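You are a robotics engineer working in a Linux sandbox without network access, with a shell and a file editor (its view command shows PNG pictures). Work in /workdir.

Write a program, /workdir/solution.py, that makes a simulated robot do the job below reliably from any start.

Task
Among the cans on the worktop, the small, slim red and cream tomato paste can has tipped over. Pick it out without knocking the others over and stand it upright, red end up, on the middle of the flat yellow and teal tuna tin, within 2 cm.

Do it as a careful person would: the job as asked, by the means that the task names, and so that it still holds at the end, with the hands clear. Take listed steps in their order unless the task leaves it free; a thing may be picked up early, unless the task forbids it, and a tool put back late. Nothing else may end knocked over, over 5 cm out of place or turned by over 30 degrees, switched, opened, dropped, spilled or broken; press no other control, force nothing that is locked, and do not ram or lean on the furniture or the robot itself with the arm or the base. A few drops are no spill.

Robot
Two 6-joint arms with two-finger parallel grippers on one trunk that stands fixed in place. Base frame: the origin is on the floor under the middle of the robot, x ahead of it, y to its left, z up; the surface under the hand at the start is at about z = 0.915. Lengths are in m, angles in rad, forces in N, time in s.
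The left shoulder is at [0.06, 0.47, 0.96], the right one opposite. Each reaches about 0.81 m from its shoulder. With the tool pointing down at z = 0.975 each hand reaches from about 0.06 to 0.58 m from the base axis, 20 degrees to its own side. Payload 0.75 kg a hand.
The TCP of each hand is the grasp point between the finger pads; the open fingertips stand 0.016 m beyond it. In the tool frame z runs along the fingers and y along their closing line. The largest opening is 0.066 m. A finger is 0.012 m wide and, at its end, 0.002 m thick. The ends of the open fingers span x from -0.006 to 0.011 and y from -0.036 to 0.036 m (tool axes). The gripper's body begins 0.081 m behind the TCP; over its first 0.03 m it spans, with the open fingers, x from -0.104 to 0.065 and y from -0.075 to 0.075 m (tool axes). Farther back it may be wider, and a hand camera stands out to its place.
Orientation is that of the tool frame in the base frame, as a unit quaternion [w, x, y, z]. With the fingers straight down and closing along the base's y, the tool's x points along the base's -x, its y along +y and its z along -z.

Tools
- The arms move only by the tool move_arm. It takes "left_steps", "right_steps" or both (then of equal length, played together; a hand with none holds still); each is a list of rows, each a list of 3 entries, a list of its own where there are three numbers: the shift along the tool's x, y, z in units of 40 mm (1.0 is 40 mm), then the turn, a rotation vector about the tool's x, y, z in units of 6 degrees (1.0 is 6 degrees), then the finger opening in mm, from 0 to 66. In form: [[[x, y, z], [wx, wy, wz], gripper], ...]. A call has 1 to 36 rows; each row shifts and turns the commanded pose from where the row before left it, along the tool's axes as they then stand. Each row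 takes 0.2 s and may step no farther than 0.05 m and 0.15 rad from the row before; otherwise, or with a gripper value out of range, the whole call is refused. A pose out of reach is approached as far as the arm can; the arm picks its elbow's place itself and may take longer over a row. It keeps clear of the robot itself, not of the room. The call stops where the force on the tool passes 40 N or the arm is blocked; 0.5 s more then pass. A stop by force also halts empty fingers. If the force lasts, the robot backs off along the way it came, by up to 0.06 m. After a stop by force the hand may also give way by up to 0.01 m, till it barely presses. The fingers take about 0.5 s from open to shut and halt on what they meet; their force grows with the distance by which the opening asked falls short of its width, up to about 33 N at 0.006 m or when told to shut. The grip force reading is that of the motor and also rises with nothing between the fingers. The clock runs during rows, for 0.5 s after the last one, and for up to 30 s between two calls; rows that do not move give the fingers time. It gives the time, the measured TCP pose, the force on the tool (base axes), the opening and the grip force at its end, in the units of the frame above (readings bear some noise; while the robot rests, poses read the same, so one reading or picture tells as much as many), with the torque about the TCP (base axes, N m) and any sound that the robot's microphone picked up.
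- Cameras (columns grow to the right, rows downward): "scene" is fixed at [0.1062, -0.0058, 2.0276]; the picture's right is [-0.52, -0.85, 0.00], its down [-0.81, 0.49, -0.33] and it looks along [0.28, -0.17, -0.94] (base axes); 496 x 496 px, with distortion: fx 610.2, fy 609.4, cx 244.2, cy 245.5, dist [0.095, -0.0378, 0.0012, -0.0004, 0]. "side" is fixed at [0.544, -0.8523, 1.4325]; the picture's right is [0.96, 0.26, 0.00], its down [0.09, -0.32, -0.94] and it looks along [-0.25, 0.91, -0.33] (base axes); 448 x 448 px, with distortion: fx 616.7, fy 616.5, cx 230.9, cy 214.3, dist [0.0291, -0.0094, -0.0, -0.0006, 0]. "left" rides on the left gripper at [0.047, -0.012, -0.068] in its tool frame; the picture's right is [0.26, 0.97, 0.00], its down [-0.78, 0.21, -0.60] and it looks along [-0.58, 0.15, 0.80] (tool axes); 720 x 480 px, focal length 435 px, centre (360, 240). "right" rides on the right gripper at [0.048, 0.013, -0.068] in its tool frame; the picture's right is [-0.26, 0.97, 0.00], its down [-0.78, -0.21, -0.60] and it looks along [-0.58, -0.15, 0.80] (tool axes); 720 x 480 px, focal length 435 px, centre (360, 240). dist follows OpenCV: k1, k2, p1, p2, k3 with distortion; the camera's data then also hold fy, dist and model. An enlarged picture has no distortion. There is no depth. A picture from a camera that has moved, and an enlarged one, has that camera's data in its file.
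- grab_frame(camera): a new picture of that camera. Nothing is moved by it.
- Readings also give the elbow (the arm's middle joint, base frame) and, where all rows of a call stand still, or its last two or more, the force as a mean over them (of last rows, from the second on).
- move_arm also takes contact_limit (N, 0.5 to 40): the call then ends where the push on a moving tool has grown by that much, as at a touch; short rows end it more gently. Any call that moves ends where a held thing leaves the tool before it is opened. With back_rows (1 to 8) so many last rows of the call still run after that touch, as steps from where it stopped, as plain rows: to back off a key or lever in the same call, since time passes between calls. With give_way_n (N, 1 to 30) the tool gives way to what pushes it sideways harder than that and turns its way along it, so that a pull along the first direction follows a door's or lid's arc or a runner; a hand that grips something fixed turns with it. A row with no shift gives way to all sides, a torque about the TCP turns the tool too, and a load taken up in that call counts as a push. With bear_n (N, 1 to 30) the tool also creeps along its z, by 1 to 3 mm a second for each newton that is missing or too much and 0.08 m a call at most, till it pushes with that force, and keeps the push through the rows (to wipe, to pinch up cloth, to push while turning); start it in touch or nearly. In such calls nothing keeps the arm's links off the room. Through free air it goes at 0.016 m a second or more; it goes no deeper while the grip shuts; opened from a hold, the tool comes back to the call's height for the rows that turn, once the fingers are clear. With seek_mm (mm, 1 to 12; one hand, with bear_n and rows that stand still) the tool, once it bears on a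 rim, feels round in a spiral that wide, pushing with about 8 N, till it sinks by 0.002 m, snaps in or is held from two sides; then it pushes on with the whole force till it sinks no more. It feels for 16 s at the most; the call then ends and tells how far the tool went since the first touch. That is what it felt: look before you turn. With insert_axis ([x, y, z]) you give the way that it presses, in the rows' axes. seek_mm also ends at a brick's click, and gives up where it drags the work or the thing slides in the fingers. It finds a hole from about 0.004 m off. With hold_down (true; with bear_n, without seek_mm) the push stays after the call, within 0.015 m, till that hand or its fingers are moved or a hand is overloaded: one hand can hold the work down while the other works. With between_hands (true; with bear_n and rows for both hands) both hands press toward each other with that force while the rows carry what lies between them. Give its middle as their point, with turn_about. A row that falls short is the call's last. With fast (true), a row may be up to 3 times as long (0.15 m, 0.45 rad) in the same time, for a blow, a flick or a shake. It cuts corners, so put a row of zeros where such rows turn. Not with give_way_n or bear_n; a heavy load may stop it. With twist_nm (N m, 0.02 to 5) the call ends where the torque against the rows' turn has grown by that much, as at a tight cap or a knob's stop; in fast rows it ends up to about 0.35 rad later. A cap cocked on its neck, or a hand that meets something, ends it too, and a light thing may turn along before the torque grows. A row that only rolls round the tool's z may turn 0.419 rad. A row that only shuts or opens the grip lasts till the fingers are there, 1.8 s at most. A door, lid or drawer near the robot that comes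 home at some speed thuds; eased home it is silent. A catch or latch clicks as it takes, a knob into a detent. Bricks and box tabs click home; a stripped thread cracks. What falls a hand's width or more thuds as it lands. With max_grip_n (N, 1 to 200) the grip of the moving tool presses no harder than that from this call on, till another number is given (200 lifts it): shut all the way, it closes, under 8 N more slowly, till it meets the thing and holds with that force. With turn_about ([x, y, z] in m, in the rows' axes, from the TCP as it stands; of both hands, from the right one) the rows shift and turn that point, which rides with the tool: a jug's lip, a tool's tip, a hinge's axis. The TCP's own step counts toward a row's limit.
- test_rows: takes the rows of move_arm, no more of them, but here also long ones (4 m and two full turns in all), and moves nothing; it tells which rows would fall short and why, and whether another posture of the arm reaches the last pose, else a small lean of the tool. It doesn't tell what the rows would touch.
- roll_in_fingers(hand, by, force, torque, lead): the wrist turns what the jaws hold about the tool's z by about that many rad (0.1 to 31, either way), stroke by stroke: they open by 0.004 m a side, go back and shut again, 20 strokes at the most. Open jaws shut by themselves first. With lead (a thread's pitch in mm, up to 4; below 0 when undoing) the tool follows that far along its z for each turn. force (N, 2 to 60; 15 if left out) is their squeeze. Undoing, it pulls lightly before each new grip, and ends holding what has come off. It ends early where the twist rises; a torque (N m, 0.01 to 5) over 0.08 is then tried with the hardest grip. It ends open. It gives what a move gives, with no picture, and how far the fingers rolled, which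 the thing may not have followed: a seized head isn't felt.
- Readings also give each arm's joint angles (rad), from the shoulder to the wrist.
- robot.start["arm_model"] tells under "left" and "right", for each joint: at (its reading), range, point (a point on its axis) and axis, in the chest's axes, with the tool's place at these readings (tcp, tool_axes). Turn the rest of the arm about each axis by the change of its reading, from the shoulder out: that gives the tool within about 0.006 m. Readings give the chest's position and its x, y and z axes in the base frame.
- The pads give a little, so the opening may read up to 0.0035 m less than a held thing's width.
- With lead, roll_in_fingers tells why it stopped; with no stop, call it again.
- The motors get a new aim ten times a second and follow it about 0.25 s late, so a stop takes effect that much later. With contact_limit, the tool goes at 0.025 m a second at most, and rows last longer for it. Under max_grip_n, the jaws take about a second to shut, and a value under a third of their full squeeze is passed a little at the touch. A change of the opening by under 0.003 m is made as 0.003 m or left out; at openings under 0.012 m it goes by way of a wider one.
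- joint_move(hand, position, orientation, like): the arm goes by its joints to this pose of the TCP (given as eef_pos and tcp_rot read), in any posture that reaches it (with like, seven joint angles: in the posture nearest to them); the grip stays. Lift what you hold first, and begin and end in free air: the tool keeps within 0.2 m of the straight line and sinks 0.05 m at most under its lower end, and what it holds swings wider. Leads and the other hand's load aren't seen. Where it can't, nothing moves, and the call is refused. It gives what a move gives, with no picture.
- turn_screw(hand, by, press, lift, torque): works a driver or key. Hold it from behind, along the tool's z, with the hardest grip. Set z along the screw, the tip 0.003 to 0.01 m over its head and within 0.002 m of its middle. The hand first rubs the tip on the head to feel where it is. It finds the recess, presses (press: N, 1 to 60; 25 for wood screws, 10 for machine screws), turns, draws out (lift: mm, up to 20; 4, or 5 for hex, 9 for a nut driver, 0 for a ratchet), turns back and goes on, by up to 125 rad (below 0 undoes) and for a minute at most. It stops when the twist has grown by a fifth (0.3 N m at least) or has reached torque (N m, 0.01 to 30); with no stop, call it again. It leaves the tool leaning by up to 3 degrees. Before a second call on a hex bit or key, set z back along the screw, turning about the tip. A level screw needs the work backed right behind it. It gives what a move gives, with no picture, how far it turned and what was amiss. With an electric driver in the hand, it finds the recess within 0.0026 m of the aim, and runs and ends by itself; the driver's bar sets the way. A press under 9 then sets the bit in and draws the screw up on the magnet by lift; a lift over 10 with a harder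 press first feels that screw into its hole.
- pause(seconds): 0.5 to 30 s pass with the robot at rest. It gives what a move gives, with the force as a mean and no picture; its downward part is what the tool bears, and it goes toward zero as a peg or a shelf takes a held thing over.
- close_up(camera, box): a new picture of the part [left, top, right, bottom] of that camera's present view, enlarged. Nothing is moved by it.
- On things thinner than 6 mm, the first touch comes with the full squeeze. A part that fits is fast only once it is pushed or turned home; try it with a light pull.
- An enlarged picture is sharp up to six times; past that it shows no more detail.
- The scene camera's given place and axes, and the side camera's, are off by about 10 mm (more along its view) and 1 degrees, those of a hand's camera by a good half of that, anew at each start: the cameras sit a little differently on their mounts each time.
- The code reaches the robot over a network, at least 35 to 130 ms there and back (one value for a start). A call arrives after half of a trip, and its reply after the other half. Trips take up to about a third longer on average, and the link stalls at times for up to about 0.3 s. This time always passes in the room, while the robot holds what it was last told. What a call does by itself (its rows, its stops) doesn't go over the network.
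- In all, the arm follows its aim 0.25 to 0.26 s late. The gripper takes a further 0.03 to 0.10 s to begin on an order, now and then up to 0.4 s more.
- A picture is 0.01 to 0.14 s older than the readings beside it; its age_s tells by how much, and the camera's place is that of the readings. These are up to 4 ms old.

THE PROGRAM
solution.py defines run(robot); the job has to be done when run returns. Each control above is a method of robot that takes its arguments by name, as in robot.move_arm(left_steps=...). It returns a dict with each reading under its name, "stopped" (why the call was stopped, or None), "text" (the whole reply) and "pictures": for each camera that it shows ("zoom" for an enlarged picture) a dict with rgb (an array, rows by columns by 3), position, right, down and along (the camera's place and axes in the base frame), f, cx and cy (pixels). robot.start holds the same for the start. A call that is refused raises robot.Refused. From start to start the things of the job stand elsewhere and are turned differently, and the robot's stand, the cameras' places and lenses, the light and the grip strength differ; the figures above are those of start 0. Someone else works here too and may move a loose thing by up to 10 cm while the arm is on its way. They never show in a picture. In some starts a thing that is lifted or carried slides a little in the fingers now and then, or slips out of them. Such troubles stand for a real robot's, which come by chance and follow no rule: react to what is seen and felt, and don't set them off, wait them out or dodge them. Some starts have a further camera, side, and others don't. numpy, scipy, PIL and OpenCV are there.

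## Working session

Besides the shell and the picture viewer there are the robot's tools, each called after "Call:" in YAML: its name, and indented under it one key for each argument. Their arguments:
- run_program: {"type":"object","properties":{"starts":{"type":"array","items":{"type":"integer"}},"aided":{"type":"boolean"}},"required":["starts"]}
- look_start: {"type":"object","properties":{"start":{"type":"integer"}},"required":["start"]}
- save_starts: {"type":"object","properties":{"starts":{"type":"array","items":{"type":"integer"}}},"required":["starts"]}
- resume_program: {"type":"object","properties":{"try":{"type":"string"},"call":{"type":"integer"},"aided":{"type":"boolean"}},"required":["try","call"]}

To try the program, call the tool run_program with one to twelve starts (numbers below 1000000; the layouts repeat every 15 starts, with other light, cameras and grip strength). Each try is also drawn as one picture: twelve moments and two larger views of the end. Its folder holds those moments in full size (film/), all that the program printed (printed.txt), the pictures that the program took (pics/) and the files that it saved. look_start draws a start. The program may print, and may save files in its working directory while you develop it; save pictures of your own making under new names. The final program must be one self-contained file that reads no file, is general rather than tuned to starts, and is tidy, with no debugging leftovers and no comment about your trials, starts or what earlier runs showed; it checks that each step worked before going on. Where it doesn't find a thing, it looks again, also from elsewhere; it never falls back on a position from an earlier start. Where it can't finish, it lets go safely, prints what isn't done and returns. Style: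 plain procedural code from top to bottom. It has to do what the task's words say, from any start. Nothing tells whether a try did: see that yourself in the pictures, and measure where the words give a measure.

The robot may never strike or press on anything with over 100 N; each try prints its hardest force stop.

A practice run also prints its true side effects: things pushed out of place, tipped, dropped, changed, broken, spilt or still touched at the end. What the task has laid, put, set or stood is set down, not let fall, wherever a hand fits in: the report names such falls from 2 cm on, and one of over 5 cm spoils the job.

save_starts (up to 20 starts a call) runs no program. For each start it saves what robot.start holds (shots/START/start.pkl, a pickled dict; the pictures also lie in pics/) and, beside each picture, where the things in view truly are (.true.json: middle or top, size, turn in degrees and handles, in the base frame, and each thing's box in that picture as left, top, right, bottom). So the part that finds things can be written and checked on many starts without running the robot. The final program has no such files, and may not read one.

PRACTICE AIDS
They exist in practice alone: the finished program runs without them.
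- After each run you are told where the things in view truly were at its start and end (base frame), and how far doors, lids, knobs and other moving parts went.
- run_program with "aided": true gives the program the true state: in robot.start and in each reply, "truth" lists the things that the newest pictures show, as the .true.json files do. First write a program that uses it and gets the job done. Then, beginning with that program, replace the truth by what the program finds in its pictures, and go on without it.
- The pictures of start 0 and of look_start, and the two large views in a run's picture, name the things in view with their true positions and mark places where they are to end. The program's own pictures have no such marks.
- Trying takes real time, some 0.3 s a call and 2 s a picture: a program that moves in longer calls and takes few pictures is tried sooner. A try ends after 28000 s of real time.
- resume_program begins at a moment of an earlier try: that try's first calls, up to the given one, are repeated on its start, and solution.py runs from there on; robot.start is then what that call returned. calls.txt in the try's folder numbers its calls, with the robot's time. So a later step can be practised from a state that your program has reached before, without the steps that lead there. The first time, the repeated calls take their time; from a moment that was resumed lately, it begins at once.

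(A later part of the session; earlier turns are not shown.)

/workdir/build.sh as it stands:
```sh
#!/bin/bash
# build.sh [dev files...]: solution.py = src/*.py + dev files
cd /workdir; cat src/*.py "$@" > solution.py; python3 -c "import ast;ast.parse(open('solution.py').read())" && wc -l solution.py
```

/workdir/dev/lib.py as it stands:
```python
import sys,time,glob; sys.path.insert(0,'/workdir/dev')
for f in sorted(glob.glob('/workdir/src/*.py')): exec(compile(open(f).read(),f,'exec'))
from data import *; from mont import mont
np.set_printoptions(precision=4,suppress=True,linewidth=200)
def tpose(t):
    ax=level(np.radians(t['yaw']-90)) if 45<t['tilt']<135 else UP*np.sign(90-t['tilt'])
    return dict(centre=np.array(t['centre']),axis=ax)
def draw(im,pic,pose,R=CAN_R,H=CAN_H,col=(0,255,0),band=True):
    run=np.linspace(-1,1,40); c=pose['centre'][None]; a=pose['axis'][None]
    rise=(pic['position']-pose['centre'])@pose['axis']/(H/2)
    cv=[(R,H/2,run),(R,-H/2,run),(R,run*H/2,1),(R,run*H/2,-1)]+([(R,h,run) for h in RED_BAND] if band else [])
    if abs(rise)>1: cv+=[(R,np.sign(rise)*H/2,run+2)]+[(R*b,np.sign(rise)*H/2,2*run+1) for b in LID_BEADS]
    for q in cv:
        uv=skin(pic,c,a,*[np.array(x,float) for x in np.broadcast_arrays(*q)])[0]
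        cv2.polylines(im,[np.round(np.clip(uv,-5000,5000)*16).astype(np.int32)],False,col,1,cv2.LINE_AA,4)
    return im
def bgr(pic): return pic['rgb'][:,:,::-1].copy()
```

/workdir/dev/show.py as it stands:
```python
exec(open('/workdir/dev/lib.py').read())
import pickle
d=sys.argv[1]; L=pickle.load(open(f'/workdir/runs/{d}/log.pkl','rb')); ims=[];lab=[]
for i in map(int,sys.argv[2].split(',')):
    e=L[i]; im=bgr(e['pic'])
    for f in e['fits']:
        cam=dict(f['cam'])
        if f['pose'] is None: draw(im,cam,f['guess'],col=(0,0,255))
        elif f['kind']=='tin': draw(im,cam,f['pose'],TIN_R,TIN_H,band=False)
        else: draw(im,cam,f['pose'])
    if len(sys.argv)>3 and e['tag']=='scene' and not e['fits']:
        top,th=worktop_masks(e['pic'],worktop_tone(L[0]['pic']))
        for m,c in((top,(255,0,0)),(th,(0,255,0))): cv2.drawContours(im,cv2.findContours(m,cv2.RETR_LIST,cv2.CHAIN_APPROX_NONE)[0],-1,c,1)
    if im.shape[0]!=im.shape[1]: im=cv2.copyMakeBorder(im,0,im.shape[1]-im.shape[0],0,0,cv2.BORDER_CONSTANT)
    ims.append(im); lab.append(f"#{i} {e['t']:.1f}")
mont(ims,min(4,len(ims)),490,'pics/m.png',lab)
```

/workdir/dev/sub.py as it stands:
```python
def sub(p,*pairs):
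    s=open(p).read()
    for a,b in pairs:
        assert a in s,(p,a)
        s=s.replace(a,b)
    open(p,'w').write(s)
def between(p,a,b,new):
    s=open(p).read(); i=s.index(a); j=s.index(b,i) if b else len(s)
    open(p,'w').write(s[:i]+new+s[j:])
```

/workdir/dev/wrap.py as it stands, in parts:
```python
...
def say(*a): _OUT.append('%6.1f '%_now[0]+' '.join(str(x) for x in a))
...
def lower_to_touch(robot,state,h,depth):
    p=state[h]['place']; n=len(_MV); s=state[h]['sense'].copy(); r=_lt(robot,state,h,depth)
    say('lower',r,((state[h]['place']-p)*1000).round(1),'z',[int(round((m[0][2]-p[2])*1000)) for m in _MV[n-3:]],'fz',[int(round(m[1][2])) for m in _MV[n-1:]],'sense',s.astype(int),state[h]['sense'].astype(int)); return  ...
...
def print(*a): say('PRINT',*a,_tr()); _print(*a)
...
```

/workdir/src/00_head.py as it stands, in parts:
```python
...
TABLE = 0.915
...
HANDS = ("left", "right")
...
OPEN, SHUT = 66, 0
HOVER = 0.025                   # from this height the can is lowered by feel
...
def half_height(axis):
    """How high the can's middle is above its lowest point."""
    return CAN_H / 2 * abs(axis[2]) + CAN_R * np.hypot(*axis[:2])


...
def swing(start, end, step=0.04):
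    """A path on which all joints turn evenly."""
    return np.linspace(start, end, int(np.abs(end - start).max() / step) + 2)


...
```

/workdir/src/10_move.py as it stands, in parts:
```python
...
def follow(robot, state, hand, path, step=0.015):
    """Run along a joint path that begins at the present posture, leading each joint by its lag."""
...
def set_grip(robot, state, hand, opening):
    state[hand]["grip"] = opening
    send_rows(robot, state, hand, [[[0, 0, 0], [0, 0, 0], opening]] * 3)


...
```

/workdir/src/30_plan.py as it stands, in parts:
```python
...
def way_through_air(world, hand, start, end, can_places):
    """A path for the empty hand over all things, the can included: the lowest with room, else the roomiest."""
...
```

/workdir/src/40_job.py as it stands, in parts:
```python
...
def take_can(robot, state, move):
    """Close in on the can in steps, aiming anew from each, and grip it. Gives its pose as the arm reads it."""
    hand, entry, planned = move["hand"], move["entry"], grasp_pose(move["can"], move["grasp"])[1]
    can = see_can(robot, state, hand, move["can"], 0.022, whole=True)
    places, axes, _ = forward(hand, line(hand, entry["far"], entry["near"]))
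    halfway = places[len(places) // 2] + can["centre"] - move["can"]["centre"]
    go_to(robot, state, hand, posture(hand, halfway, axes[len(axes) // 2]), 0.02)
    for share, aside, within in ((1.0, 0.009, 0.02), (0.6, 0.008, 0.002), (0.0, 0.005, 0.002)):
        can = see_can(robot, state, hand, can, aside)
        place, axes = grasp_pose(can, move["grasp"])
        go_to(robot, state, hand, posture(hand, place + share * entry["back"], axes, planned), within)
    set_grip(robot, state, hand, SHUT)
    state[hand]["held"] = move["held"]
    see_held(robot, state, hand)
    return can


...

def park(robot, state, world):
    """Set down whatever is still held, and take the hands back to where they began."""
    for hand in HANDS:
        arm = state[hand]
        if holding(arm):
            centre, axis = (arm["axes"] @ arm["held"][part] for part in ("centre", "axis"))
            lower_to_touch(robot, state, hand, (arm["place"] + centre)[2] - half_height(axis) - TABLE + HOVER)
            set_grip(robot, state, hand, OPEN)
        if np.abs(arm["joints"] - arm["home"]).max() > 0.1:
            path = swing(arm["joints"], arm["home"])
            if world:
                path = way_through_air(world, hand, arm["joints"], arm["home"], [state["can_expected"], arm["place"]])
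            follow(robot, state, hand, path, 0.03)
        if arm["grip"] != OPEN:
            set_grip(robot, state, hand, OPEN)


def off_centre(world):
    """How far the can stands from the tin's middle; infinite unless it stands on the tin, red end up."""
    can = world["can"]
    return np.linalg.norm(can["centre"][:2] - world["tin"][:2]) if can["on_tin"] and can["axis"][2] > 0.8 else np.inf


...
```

```bash
cd /workdir && awk '$1>=150.6 && $1<=210' runs/017_start19/out.txt | grep -vE " (can|tin) [0-9]" | cut -c1-200; echo; awk '$1>=237.4 && $1<=318' runs/017_start16/out.txt | grep -vE " (can|tin) [0-9]" | cut -c1-200; awk -F'[ ,]+' '{print}' runs/017_start16/calls.txt | sed -n 1,3p | cut -c1-200
```

```text
 150.6 SURVEY [ 0.4535 -0.1303  0.9975] [0. 0. 1.] tin [ 0.461  -0.1358  0.955 ] off inf TRUE [0.453, -0.128, 0.997] tilt 0 tin [0.46, -0.133, 0.935]
 150.6 PRINT scatter left [0.471 0.083 0.942] [ 0.42 -0.91  0.  ] hard lean 0 along 0.008
 159.8 #54 near 2.28 [ 0.4597 -0.1344  1.0069] [-0.03 -0.06  1.  ] d [ 6 -4  9]
 162.4 #55 near 2.27 [ 0.4571 -0.1308  1.0043] [-0.01 -0.06  1.  ] d [-3  4 -3]
 164.6 #56 near 2.08 [ 0.4564 -0.1307  1.0038] [-0.03 -0.05  1.  ] d [-1  0  0]
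 166.3 #57 near 2.07 [ 0.4562 -0.1301  1.0025] [-0.02 -0.05  1.  ] d [ 0  1 -1]
 169.7 #58 near 1.94 [ 0.457  -0.1311  1.0016] [-0.03 -0.05  1.  ] d [1 0 1]
 169.7 held slid 1 [7. 0. 6.] 1 w 0.0525
 172.1 #60 near 1.95 [ 0.4641 -0.1331  1.0195] [-0.1  -0.05  0.99] d [ 7 -2  8]
 172.1 held slid 11 [-1.  2. 12.] 6 w 0.0525
 176.3 #61 near 1.79 [ 0.4304 -0.0083  1.03  ] [ 0.56 -0.46  0.69] d [-13   2  -3]
 176.3 held slid 14 [9. 1. 3.] -0 w 0.0525
 181.2 #62 near 2.23 [0.4309 0.1255 1.0403] [ 0.4  -0.91  0.07] d [-2  0  4]
 181.2 held slid 5 [ 9.  0. -1.] 3 w 0.0509
 188.5 #63 near 2.26 [0.4283 0.122  1.0349] [ 0.41 -0.91  0.01] d [0 0 0]
 188.5 held slid 0 [10.  1. -1.] 3 w 0.0509
 193.0 #64 near 2.15 [ 0.4399 -0.0091  1.0345] [ 0.41 -0.5   0.76] d [-2  0  1]
 193.0 held slid 2 [10.  1. -3.] 6 w 0.0498
 196.4 #65 near 1.75 [ 0.463  -0.1337  1.0404] [-0.15 -0.03  0.99] d [ 4 -5  9]
 196.4 held slid 11 [ 1. -2.  1.] 13 w 0.0485
 205.5 lower True [  0.1   1.2 -10.3] z [13, -15, 0, -2, -2, -4, -7, -7, -9, -10] fz [-4, 1, 2, 2, 2, 3, 4, -4] sense [-1 -1  1  1 -1 -1] [-1  1  1 -1 -1  1]
 210.0 PRINT Starting over: the left arm does not get to its aim. TRUE [0.427, -0.12, 0.997] tilt 0 tin [0.459, -0.133, 0.935]

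 237.4 SURVEY [ 0.3245 -0.0181  0.942 ] [-0.7   0.72  0.  ] tin [ 0.3187 -0.1814  0.955 ] off inf TRUE [0.343, -0.018, 0.942] tilt 90 tin [0.341, -0.18, 0.935]
 237.4 PRINT scatter left [ 0.381 -0.124  0.942] [-0.49  0.87  0.  ] hard lean 40 along 0.008
 249.0 #65 near 2.85 [ 0.3511 -0.0182  0.938 ] [-0.73  0.69 -0.01] d [27  0 -4]
 251.8 #66 near 2.84 [ 0.3478 -0.0212  0.9391] [-0.72  0.69 -0.02] d [-3 -3  1]
 254.1 #67 near 2.82 [ 0.3439 -0.0235  0.9405] [-0.7   0.71  0.03] d [-4 -2  1]
 257.3 #68 near 2.98 [ 0.3441 -0.0237  0.9403] [-0.71  0.7  -0.02] d [0 0 0]
 261.1 #69 near 2.25 [ 0.3424 -0.025   0.9406] [-0.71  0.71 -0.03] d [ 0 -1  1]
 261.1 held slid 1 [4. 1. 9.] 40 w 0.053
 263.9 #71 near 2.22 [ 0.3441 -0.0248  0.976 ] [-0.71  0.7  -0.  ] d [0 0 0]
 263.9 held slid 1 [4. 0. 9.] 40 w 0.053
 271.1 #72 near 2.65 [ 0.3667 -0.054   0.9867] [ 0.11 -0.23  0.97] d [ 1 -1  0]
 271.1 held slid 1 [ 3.  1. 10.] 39 w 0.053
 279.6 #73 near 2.67 [ 0.3999 -0.1011  0.9862] [-0.49  0.87  0.01] d [1 0 1]
 279.6 held slid 1 [4. 1. 9.] 39 w 0.053
 285.2 #74 near 2.76 [ 0.399  -0.0996  0.9869] [-0.49  0.87 -0.  ] d [-1  0 -1]
 285.2 held slid 1 [3. 1. 9.] 39 w 0.053
 293.7 #75 near 2.68 [ 0.3662 -0.054   0.9835] [ 0.09 -0.23  0.97] d [0 0 1]
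 293.7 held slid 1 [3. 0. 9.] 39 w 0.053
 301.1 #76 near 2.29 [ 0.3438 -0.0255  0.9877] [-0.71  0.7  -0.02] d [ 0 -1  1]
 301.1 held slid 1 [3. 1. 9.] 39 w 0.053
 312.8 lower True [  2.   -1.4 -25.9] z [22, 4, 0, -5, -8, -13, -16, -20, -24, -26, -26, -26, -26] fz [4, 5, 4, 5, 5, 6, 6, 7, 10, 12, 2] sense [-1  1  1 -1 -1  1] [-1  1  1 -1 -1  1]
 317.1 PRINT Starting over: the left arm does not get to its aim. TRUE [0.343, -0.023, 0.942] tilt 90 tin [0.341, -0.18, 0.935]
1 0.3 s close_up
2 1.5 s close_up
3 2.9 s close_up
```

```bash
cd /workdir && python3 - <<'EOF'
exec(open('dev/sub.py').read())
p='src/40_job.py'
sub(p,('''    set_grip(robot, state, hand, SHUT)
    state[hand]["held"] = move["held"]
''','''    state[hand]["held"] = move["held"]
    set_grip(robot, state, hand, SHUT)
'''))
between(p,'def park(','def off_centre(','''def let_go(robot, state, hand):
    """Set down whatever is still between the shut fingers, and open them."""
    arm = state[hand]
    set_grip(robot, state, hand, SHUT)
    if arm["width"] > 0.01:
        centre, axis = (arm["axes"] @ arm["held"][part] for part in ("centre", "axis"))
        lower_to_touch(robot, state, hand, (arm["place"] + centre)[2] - half_height(axis) - TABLE + HOVER)
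    set_grip(robot, state, hand, OPEN)


def park(robot, state, world):
    """Take the hands back to where they began, empty and open."""
    for hand in HANDS:
        arm = state[hand]
        if arm["grip"] == SHUT:
            let_go(robot, state, hand)
        if np.abs(arm["joints"] - arm["home"]).max() > 0.1:
            path = swing(arm["joints"], arm["home"])
            if world:
                path = way_through_air(world, hand, arm["joints"], arm["home"], [state["can_expected"], arm["place"]])
            follow(robot, state, hand, path, 0.03)


''')
EOF
python3 - <<'EOF'
import pickle,numpy as np
S=[pickle.load(open(f'/workdir/shots/{i}/start.pkl','rb')) for i in range(40)]
print(S[0].keys())
for k in ('chest position','left_eef_pos','right_eef_pos'): a=np.array([s[k] for s in S]); print(k,a.min(0),a.max(0))
a=np.array([s['pictures']['scene']['position'] for s in S]); print(a.min(0),a.max(0), sum('side' in s['pictures'] for s in S))
print(len({str(s['arm_model']) for s in S}))
EOF
cat > dev/handlook.py <<'EOF'


# ======== dev: the fixed cameras find nothing
_fct=find_can_and_tin; _c=[0]
def find_can_and_tin(robot,state,camera,*a):
    if camera=='scene' or camera=='side': return None
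    r=_fct(robot,state,camera,*a); say('PRINT look',camera,r); return r
ATTEMPTS=5
EOF
./build.sh dev/wrap.py dev/handlook.py
```

```text
dict_keys(['stopped', 'text', 'time', 'left_eef_pos', 'left_tcp_rot', 'left_contact_force', 'left_ft_torque', 'left_grip_width', 'left_finger_force', 'left_joint angles', 'left_elbow', 'right_eef_pos', 'right_tcp_rot', 'right_contact_force', 'right_ft_torque', 'right_grip_width', 'right_finger_force', 'right_joint angles', 'right_elbow', 'chest position', 'chest axes', 'pictures', 'arm_model'])
chest position [-2.000e-04 -2.000e-04  9.597e-01] [2.000e-04 3.000e-04 9.602e-01]
left_eef_pos [0.3    0.4696 1.1576] [0.3008 0.4707 1.1583]
right_eef_pos [ 0.3002 -0.4707  1.1579] [ 0.3009 -0.4695  1.1588]
[-0.2028 -0.1439  1.9849] [0.7363 0.1519 2.3327] 40
40
1160 solution.py
```

Call:
run_program:
  starts: [17,26]
  aided: true

```text
start 17: the program ran to its end; ended at 208 s after 159 calls; force stops 0; side effects: none; picture: runs/018_start17/film.png
truly, at the start (base frame, m): tomato paste can middle [0.43, 0.056, 0.942], turned -90.0 degrees; tuna can middle [0.317, -0.191, 0.935], turned 46.0 degrees; buckle middle [0.375, 0.505, 0.92], turned -60.0 degrees; steel key middle [0.378, 0.582, 0.916], turned to -0.0 degrees (shut -70.0, open 70.0); brass key middle [0.342, 0.604, 0.916], turned to -0.0 degrees (shut -70.0, open 70.0); house keys middle [0.37, 0.61, 0.916], turned -100.0 degrees; gum pack flap middle [0.361, 0.697, 0.939], turned to -0.0 degrees (shut 0.0, open 150.0); dark coffee pod middle [0.539, -0.458, 0.939], turned -73.0 degrees; mild coffee pod middle [0.538, -0.514, 0.939], turned -102.0 degrees; phone middle [0.5, 0.37, 0.92], turned -12.0 degrees; cherry fizz can middle [0.38, 0.2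, 0.976], turned -90.0 degrees; decaf coffee pod middle [0.536, -0.57, 0.939], turned -96.0 degrees; coffee pod tray middle [0.54, -0.52, 0.926], turned -90.0 degrees; gum pack middle [0.361, 0.715, 0.932], turned -98.0 degrees; white mug middle [0.551, -0.336, 0.961], turned -120.0 degrees; lanyard middle [0.521, 0.676, 0.92]
truly, at the end (base frame, m): tomato paste can middle [0.392, -0.074, 0.957], turned 59.0 degrees; tuna can middle [0.317, -0.191, 0.935], turned 46.0 degrees; coffee maker brew button middle [0.609, -0.484, 1.111], slid to -0.0 (shut 0.0, open 0.002); dark coffee pod middle [0.539, -0.458, 0.939], turned -73.0 degrees; mild coffee pod middle [0.538, -0.514, 0.939], turned -102.0 degrees; phone middle [0.5, 0.37, 0.92], turned -12.0 degrees; decaf coffee pod middle [0.536, -0.57, 0.939], turned -96.0 degrees; cherry fizz can middle [0.38, 0.2, 0.976], turned -90.0 degrees; coffee pod tray middle [0.54, -0.52, 0.926], turned -90.0 degrees; white mug middle [0.551, -0.336, 0.961], turned -120.0 degrees; coffee maker lid middle [0.679, -0.44, 1.141], turned to -0.0 degrees (shut 0.0, open 85.0); ginger soda can middle [0.51, -0.19, 0.976], turned -90.0 degrees; blue mug middle [0.539, -0.713, 0.961], turned 110.0 degrees; iced tea can middle [0.54, 0.19, 0.976], turned -90.0 degrees; color swatch case middle [0.628, 0.365, 0.918], turned -98.0 degrees; coffee maker middle [0.738, -0.44, 1.024], turned -90.0 degrees
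truly, parts that move: steel key turns from -70 (shut) to 70 (open) degrees: -0 at the start, -0 to -0 on the way, -0 at the end; brass key turns from -70 (shut) to 70 (open) degrees: -0 at the start, -0 to -0 on the way, -0 at the end; gum pack flap turns from 0 (shut) to 150 (open) degrees: -0 at the start, -0 to -0 on the way, -0 at the end; coffee maker brew button slides from 0 (shut) to 2 (open) mm: -0 at the start, -0 to -0 on the way, -0 at the end; coffee maker lid turns from 0 (shut) to 85 (open) degrees: -0 at the start, -0 to -0 on the way, -0 at the end
Starting over: something on the worktop has been moved.
Starting over: something on the worktop has been moved.
Starting over: the tin has been moved.
Starting over: something on the worktop has been moved.
Not done: the can does not stand red end up on the middle of the tin.

start 26: the program ran to its end; ended at 243 s after 223 calls; force stops 0; side effects: none; picture: runs/018_start26/film.png
truly, at the start (base frame, m): tomato paste can middle [0.43, 0.006, 0.942], turned -90.0 degrees; tuna can middle [0.277, -0.079, 0.935], turned -107.0 degrees; buckle middle [0.375, 0.455, 0.92], turned -60.0 degrees; brass key middle [0.342, 0.554, 0.916], turned to -0.0 degrees (shut -70.0, open 70.0); steel key middle [0.378, 0.532, 0.916], turned to -0.0 degrees (shut -70.0, open 70.0); house keys middle [0.37, 0.56, 0.916], turned -100.0 degrees; gum pack flap middle [0.361, 0.647, 0.939], turned to -0.0 degrees (shut 0.0, open 150.0); gum pack middle [0.361, 0.665, 0.932], turned -98.0 degrees; dark coffee pod middle [0.539, -0.508, 0.939], turned -73.0 degrees; mild coffee pod middle [0.538, -0.564, 0.939], turned -102.0 degrees; white mug middle [0.551, -0.386, 0.961], turned -120.0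 degrees; phone middle [0.5, 0.32, 0.92], turned -12.0 degrees; coffee pod tray middle [0.54, -0.57, 0.926], turned -90.0 degrees; decaf coffee pod middle [0.536, -0.62, 0.939], turned -96.0 degrees; ginger soda can middle [0.51, -0.24, 0.976], turned -90.0 degrees; lanyard middle [0.521, 0.626, 0.92]
truly, at the end (base frame, m): tomato paste can middle [0.388, 0.267, 0.957], turned 73.0 degrees; tuna can middle [0.277, -0.079, 0.935], turned -107.0 degrees; buckle middle [0.375, 0.455, 0.92], turned -60.0 degrees; brass key middle [0.342, 0.554, 0.916], turned to -0.0 degrees (shut -70.0, open 70.0); steel key middle [0.378, 0.532, 0.916], turned to -0.0 degrees (shut -70.0, open 70.0); house keys middle [0.37, 0.56, 0.916], turned -100.0 degrees; coffee maker brew button middle [0.609, -0.534, 1.111], slid to -0.0 (shut 0.0, open 0.002); dark coffee pod middle [0.539, -0.508, 0.939], turned -73.0 degrees; mild coffee pod middle [0.538, -0.564, 0.939], turned -102.0 degrees; white mug middle [0.551, -0.386, 0.961], turned -120.0 degrees; phone middle [0.5, 0.32, 0.92], turned -12.0 degrees; coffee pod tray middle [0.54, -0.57, 0.926], turned -90.0 degrees; decaf coffee pod middle [0.536, -0.62, 0.939], turned -96.0 degrees; lanyard middle [0.521, 0.626, 0.92]; ginger soda can middle [0.51, -0.24, 0.976], turned -90.0 degrees; cherry fizz can middle [0.38, 0.15, 0.976], turned -90.0 degrees
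truly, parts that move: brass key turns from -70 (shut) to 70 (open) degrees: -0 at the start, -0 to -0 on the way, -0 at the end; steel key turns from -70 (shut) to 70 (open) degrees: -0 at the start, -0 to -0 on the way, -0 at the end; gum pack flap turns from 0 (shut) to 150 (open) degrees: -0 at the start, -0 to -0 on the way, -0 at the end; coffee maker lid turns from 0 (shut) to 85 (open) degrees: -0 at the start, -0 to -0 on the way, -0 at the end; coffee maker brew button slides from 0 (shut) to 2 (open) mm: -0 at the start, -0 to -0 on the way, -0 at the end; bar top drawer slides from 0 (shut) to 210 (open) mm: 0 at the start, 0 to 0 on the way, 0 at the end; wallet flap turns from 0 (shut) to 170 (open) degrees: -0 at the start, -0 to -0 on the way, -0 at the end
Starting over: the can and the tin are not both to be seen.
Starting over: the can and the tin are not both to be seen.
Starting over: the can is not where it was.
Starting over: the can is not where it was.
Not done: the can does not stand red end up on the middle of the tin.
```

```bash
cd /workdir && for s in 17 26; do echo == $s; grep -E "SURVEY|PRINT" runs/018_start$s/out.txt | sed -E 's/array//g; s/ off inf//; s/ +/ /g' | cut -c1-230; done; grep -E " (can|tin) [0-9]" runs/018_start26/out.txt | head -40 | cut -c1-100; python3 - <<'EOF'
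import pickle
for s in (17,26):
    L=pickle.load(open(f'/workdir/runs/018_start{s}/log.pkl','rb')); print([(i,e['tag']) for i,e in enumerate(L) if e['tag'] in('left','right') and e['pic']['f']<440 and not e['fits']])
EOF
```

```text
== 17
 4.2 PRINT look left ({'centre': ([0.4371, 0.0594, 0.942 ]), 'axis': ([-0.999 , -0.0444, 0. ]), 'on_tin': np.False_}, ([ 0.3308, -0.2026, 0.955 ]))
 12.6 SURVEY [0.4371 0.0594 0.942 ] [-1. -0.04 0. ] tin [ 0.3308 -0.2026 0.955 ] TRUE [0.43, 0.056, 0.942] tilt 90 tin [0.317, -0.191, 0.935]
 18.9 PRINT Starting over: something on the worktop has been moved. TRUE [0.43, 0.056, 0.942] tilt 90 tin [0.317, -0.191, 0.935]
 29.1 PRINT look left ({'centre': ([0.4369, 0.0593, 0.942 ]), 'axis': ([-0.9991, -0.0423, -0. ]), 'on_tin': np.False_}, ([ 0.3325, -0.2062, 0.955 ]))
 35.2 SURVEY [0.4369 0.0593 0.942 ] [-1. -0.04 -0. ] tin [ 0.3325 -0.2062 0.955 ] TRUE [0.43, 0.056, 0.942] tilt 90 tin [0.317, -0.191, 0.935]
 41.5 PRINT Starting over: something on the worktop has been moved. TRUE [0.43, 0.056, 0.942] tilt 90 tin [0.317, -0.191, 0.935]
 52.0 PRINT look left ({'centre': ([0.4372, 0.0591, 0.942 ]), 'axis': ([-0.9991, -0.0427, 0. ]), 'on_tin': np.False_}, ([ 0.3264, -0.2026, 0.955 ]))
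 58.0 SURVEY [0.4372 0.0591 0.942 ] [-1. -0.04 0. ] tin [ 0.3264 -0.2026 0.955 ] TRUE [0.43, 0.056, 0.942] tilt 90 tin [0.317, -0.191, 0.935]
 119.1 PRINT look left ({'centre': ([ 0.401 , -0.0788, 0.9575]), 'axis': ([0., 0., 1.]), 'on_tin': np.False_}, ([ 0.3264, -0.2021, 0.955 ]))
 125.3 SURVEY [ 0.401 -0.0788 0.9575] [0. 0. 1.] tin [ 0.3264 -0.2021 0.955 ] TRUE [0.39, -0.076, 0.957] tilt 0 tin [0.317, -0.191, 0.935]
 175.3 PRINT Starting over: the tin has been moved. TRUE [0.392, -0.074, 0.957] tilt 0 tin [0.317, -0.191, 0.935]
 183.7 PRINT look left ({'centre': ([ 0.4039, -0.0775, 0.9575]), 'axis': ([0., 0., 1.]), 'on_tin': np.False_}, ([ 0.333 , -0.2054, 0.955 ]))
 189.6 SURVEY [ 0.4039 -0.0775 0.9575] [0. 0. 1.] tin [ 0.333 -0.2054 0.955 ] TRUE [0.392, -0.074, 0.957] tilt 0 tin [0.317, -0.191, 0.935]
 193.4 PRINT Starting over: something on the worktop has been moved. TRUE [0.392, -0.074, 0.957] tilt 0 tin [0.317, -0.191, 0.935]
 201.3 PRINT look left ({'centre': ([ 0.4037, -0.0783, 0.9575]), 'axis': ([0., 0., 1.]), 'on_tin': np.False_}, ([ 0.331 , -0.2028, 0.955 ]))
 207.5 SURVEY [ 0.4037 -0.0783 0.9575] [0. 0. 1.] tin [ 0.331 -0.2028 0.955 ] TRUE [0.392, -0.074, 0.957] tilt 0 tin [0.317, -0.191, 0.935]
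 207.5 PRINT Not done: the can does not stand red end up on the middle of the tin. TRUE [0.392, -0.074, 0.957] tilt 0 tin [0.317, -0.191, 0.935]
== 26
 3.8 PRINT look left None
 15.1 PRINT look right ({'centre': ([0.4151, 0.0167, 0.942 ]), 'axis': ([-1. , -0.003, 0. ]), 'on_tin': np.False_}, ([0.623 , 0.3285, 0.955 ]))
 28.9 SURVEY [0.4151 0.0167 0.942 ] [-1. -0. 0.] tin [0.623 0.3285 0.955 ] TRUE [0.43, 0.006, 0.942] tilt 90 tin [0.277, -0.079, 0.935]
 84.5 PRINT look left None
 101.3 PRINT look right None
 113.2 PRINT Starting over: the can and the tin are not both to be seen. TRUE [0.388, 0.267, 0.957] tilt 0 tin [0.277, -0.079, 0.935]
 116.8 PRINT look left None
 134.3 PRINT look right None
 145.9 PRINT Starting over: the can and the tin are not both to be seen. TRUE [0.388, 0.267, 0.957] tilt 0 tin [0.277, -0.079, 0.935]
 149.4 PRINT look left ({'centre': ([0.3879, 0.1457, 0.9575]), 'axis': ([0., 0., 1.]), 'on_tin': np.False_}, ([ 0.6967, -0.2785, 0.955 ]))
 163.9 SURVEY [0.3879 0.1457 0.9575] [0. 0. 1.] tin [ 0.6967 -0.2785 0.955 ] TRUE [0.388, 0.267, 0.957] tilt 0 tin [0.277, -0.079, 0.935]
 179.1 PRINT Starting over: the can is not where it was. TRUE [0.388, 0.267, 0.957] tilt 0 tin [0.277, -0.079, 0.935]
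 187.6 PRINT look left ({'centre': ([0.3875, 0.1454, 0.9575]), 'axis': ([0., 0., 1.]), 'on_tin': np.False_}, ([ 0.613 , -0.4072, 0.955 ]))
 203.1 SURVEY [0.3875 0.1454 0.9575] [0. 0. 1.] tin [ 0.613 -0.4072 0.955 ] TRUE [0.388, 0.267, 0.957] tilt 0 tin [0.277, -0.079, 0.935]
 219.6 PRINT Starting over: the can is not where it was. TRUE [0.388, 0.267, 0.957] tilt 0 tin [0.277, -0.079, 0.935]
 228.3 PRINT look left ({'centre': ([0.3876, 0.1454, 0.9575]), 'axis': ([0., 0., 1.]), 'on_tin': np.False_}, ([ 0.6136, -0.4082, 0.955 ]))
 243.0 SURVEY [0.3876 0.1454 0.9575] [0. 0. 1.] tin [ 0.6136 -0.4082 0.955 ] TRUE [0.388, 0.267, 0.957] tilt 0 tin [0.277, -0.079, 0.935]
 243.0 PRINT Not done: the can does not stand red end up on the middle of the tin. TRUE [0.388, 0.267, 0.957] tilt 0 tin [0.277, -0.079, 0.935]
   3.8 #6 can 1.63 [0.4373 0.0162 0.941 ] [-1.   -0.06  0.02] d [ 1  0 -1]
   3.8 #7 tin 0.57 [0.4336 0.0794 0.9271] [-0.    0.01  1.  ] d [ 10 -17  -8]
   3.8 #8 tin 0.51 [ 0.7138 -0.1306  0.948 ] [ 0.02 -0.01  1.  ] d [-22  21  13]
   3.8 #9 tin 0.57 [ 0.6199 -0.0722  0.9182] [ 0.01 -0.02  1.  ] d [ 20 -16 -17]
   3.8 #10 tin 0.52 [ 0.6705 -0.241   0.9283] [ 0.01 -0.02  1.  ] d [ 14 -17  -7]
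   3.8 #11 tin 0.57 [ 0.6168 -0.4139  0.9336] [0.03 0.03 1.  ] d [ 1 -6 -1]
   3.8 #12 tin 0.52 [ 0.628  -0.4409  0.9455] [ 0.02 -0.02  1.  ] d [-16  27  10]
  15.1 #15 can 1.28 [0.4114 0.0079 0.9501] [-1.   -0.    0.04] d [-5 -8  8]
  15.1 #16 can 1.11 [0.4178 0.0046 0.9531] [-0.97  0.18 -0.14] d [ 38 -15  11]
  15.1 #17 can 0.28 [0.4514 0.2518 0.9585] [0.02 0.   1.  ] d [-1  0  1]
  15.1 #18 can 0.45 [0.5415 0.2018 0.9492] [-0.05  0.01 -1.  ] d [ 6 10 -8]
  15.1 #19 can 0.39 [0.5436 0.2034 0.9732] [ 0.   -0.01  1.  ] d [-16 -37  16]
  15.1 #20 can 0.44 [0.3898 0.0102 0.9625] [0.01 0.01 1.  ] d [-2 -6  5]
  15.1 #21 can 0.38 [0.3491 0.3896 0.9313] [ 0.04 -0.   -1.  ] d [  5  58 -26]
  15.1 #22 can 0.47 [ 0.2562 -0.1516  1.009 ] [ 0.01 -0.01  1.  ] d [  8 -40  51]
  15.1 #23 can 0.45 [0.3591 0.1822 0.9704] [ 0.03 -0.    1.  ] d [ -9 -22  13]
  15.1 #24 tin 0.53 [0.4064 0.354  0.9344] [ 0.01 -0.02  1.  ] d [ 2 -2 -1]
  15.1 #25 tin 0.66 [ 0.2579 -0.0799  0.9389] [-0.   -0.01  1.  ] d [-2 -4  4]
  15.1 #26 tin 0.54 [ 0.6422 -0.022   0.9205] [ 0.   -0.01  1.  ] d [ 18  10 -14]
  15.1 #27 tin 0.68 [0.6196 0.3231 0.9377] [ 0.01 -0.02  1.  ] d [-4 -9  3]
  15.1 #28 tin 0.39 [ 0.6829 -0.2593  0.946 ] [0.   0.01 1.  ] d [-17  -3  11]
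  15.1 #29 tin 0.50 [0.5803 0.1332 0.9308] [-0.01  0.    1.  ] d [ 4  1 -4]
  84.5 #46 can 0.60 [0.3781 0.2773 0.9673] [-0.01 -0.   -1.  ] d [-6  5 10]
  84.5 #47 can 0.77 [0.3924 0.1265 0.925 ] [ 0.63  0.77 -0.09] d [  4  -5 -17]
  84.5 #48 can 0.52 [ 0.5501 -0.2487  0.9539] [ 0.03 -0.01  1.  ] d [ 2 -5 -4]
  84.5 #49 can 0.99 [0.3599 0.189  1.0278] [0.01 0.01 1.  ] d [-28  37  70]
  84.5 #50 can 0.62 [0.3784 0.1413 0.9353] [ 0.68  0.74 -0.03] d [ 10 -15  -7]
  84.5 #51 can 0.56 [ 0.5375 -0.4065  0.9431] [0.   0.01 1.  ] d [ 14 -30 -14]
  84.5 #52 can 0.36 [ 0.6372 -0.4265  0.9591] [-0.01 -0.02  1.  ] d [-7  5  2]
  84.5 #53 can 0.41 [ 0.5947 -0.3449  0.939 ] [ 0.01 -0.02 -1.  ] d [ 19 -45 -19]
  84.5 #54 can 0.49 [ 0.542  -0.471   0.9383] [0.01 0.   1.  ] d [ 18 -51 -19]
  84.5 #55 tin 0.58 [ 0.6172 -0.4173  0.9317] [0.04 0.02 1.  ] d [ 1 -5 -3]
  84.5 #56 tin 0.52 [ 0.7104 -0.1276  0.95  ] [ 0.02 -0.01  1.  ] d [-26  24  15]
  84.5 #57 tin 0.58 [ 0.6191 -0.0732  0.9182] [ 0.   -0.01  1.  ] d [ 19 -17 -17]
  84.5 #58 tin 0.53 [ 0.668  -0.2403  0.9293] [ 0.01 -0.02  1.  ] d [ 4 -4 -6]
  84.5 #59 tin 0.51 [ 0.6278 -0.4428  0.9463] [0.   0.01 1.  ] d [-16  25  11]
  84.5 #60 tin 0.49 [ 0.5962 -0.3658  0.9191] [-0.02  0.03  1.  ] d [  8 -14 -16]
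 101.3 #63 can 0.83 [0.3233 0.3657 0.9427] [ 1.   -0.01  0.04] d [-41  -6   1]
 101.3 #64 can 0.87 [0.3228 0.3637 0.9555] [ 1.   -0.    0.04] d [-45 -40  13]
 101.3 #65 can 0.59 [ 0.5211 -0.3549  0.9778] [-0.    0.01 -1.  ] d [-19  -3  20]
[(5, 'left'), (19, 'left'), (28, 'left'), (46, 'left'), (68, 'left'), (77, 'left')]
[(5, 'left'), (14, 'right'), (45, 'left'), (62, 'right'), (77, 'left'), (94, 'right'), (109, 'left'), (134, 'left'), (159, 'left')]
```

```bash
cd /workdir && python3 dev/show.py 018_start26 5,14,45,62,25,27,11,110
```

```text
(no output)
```

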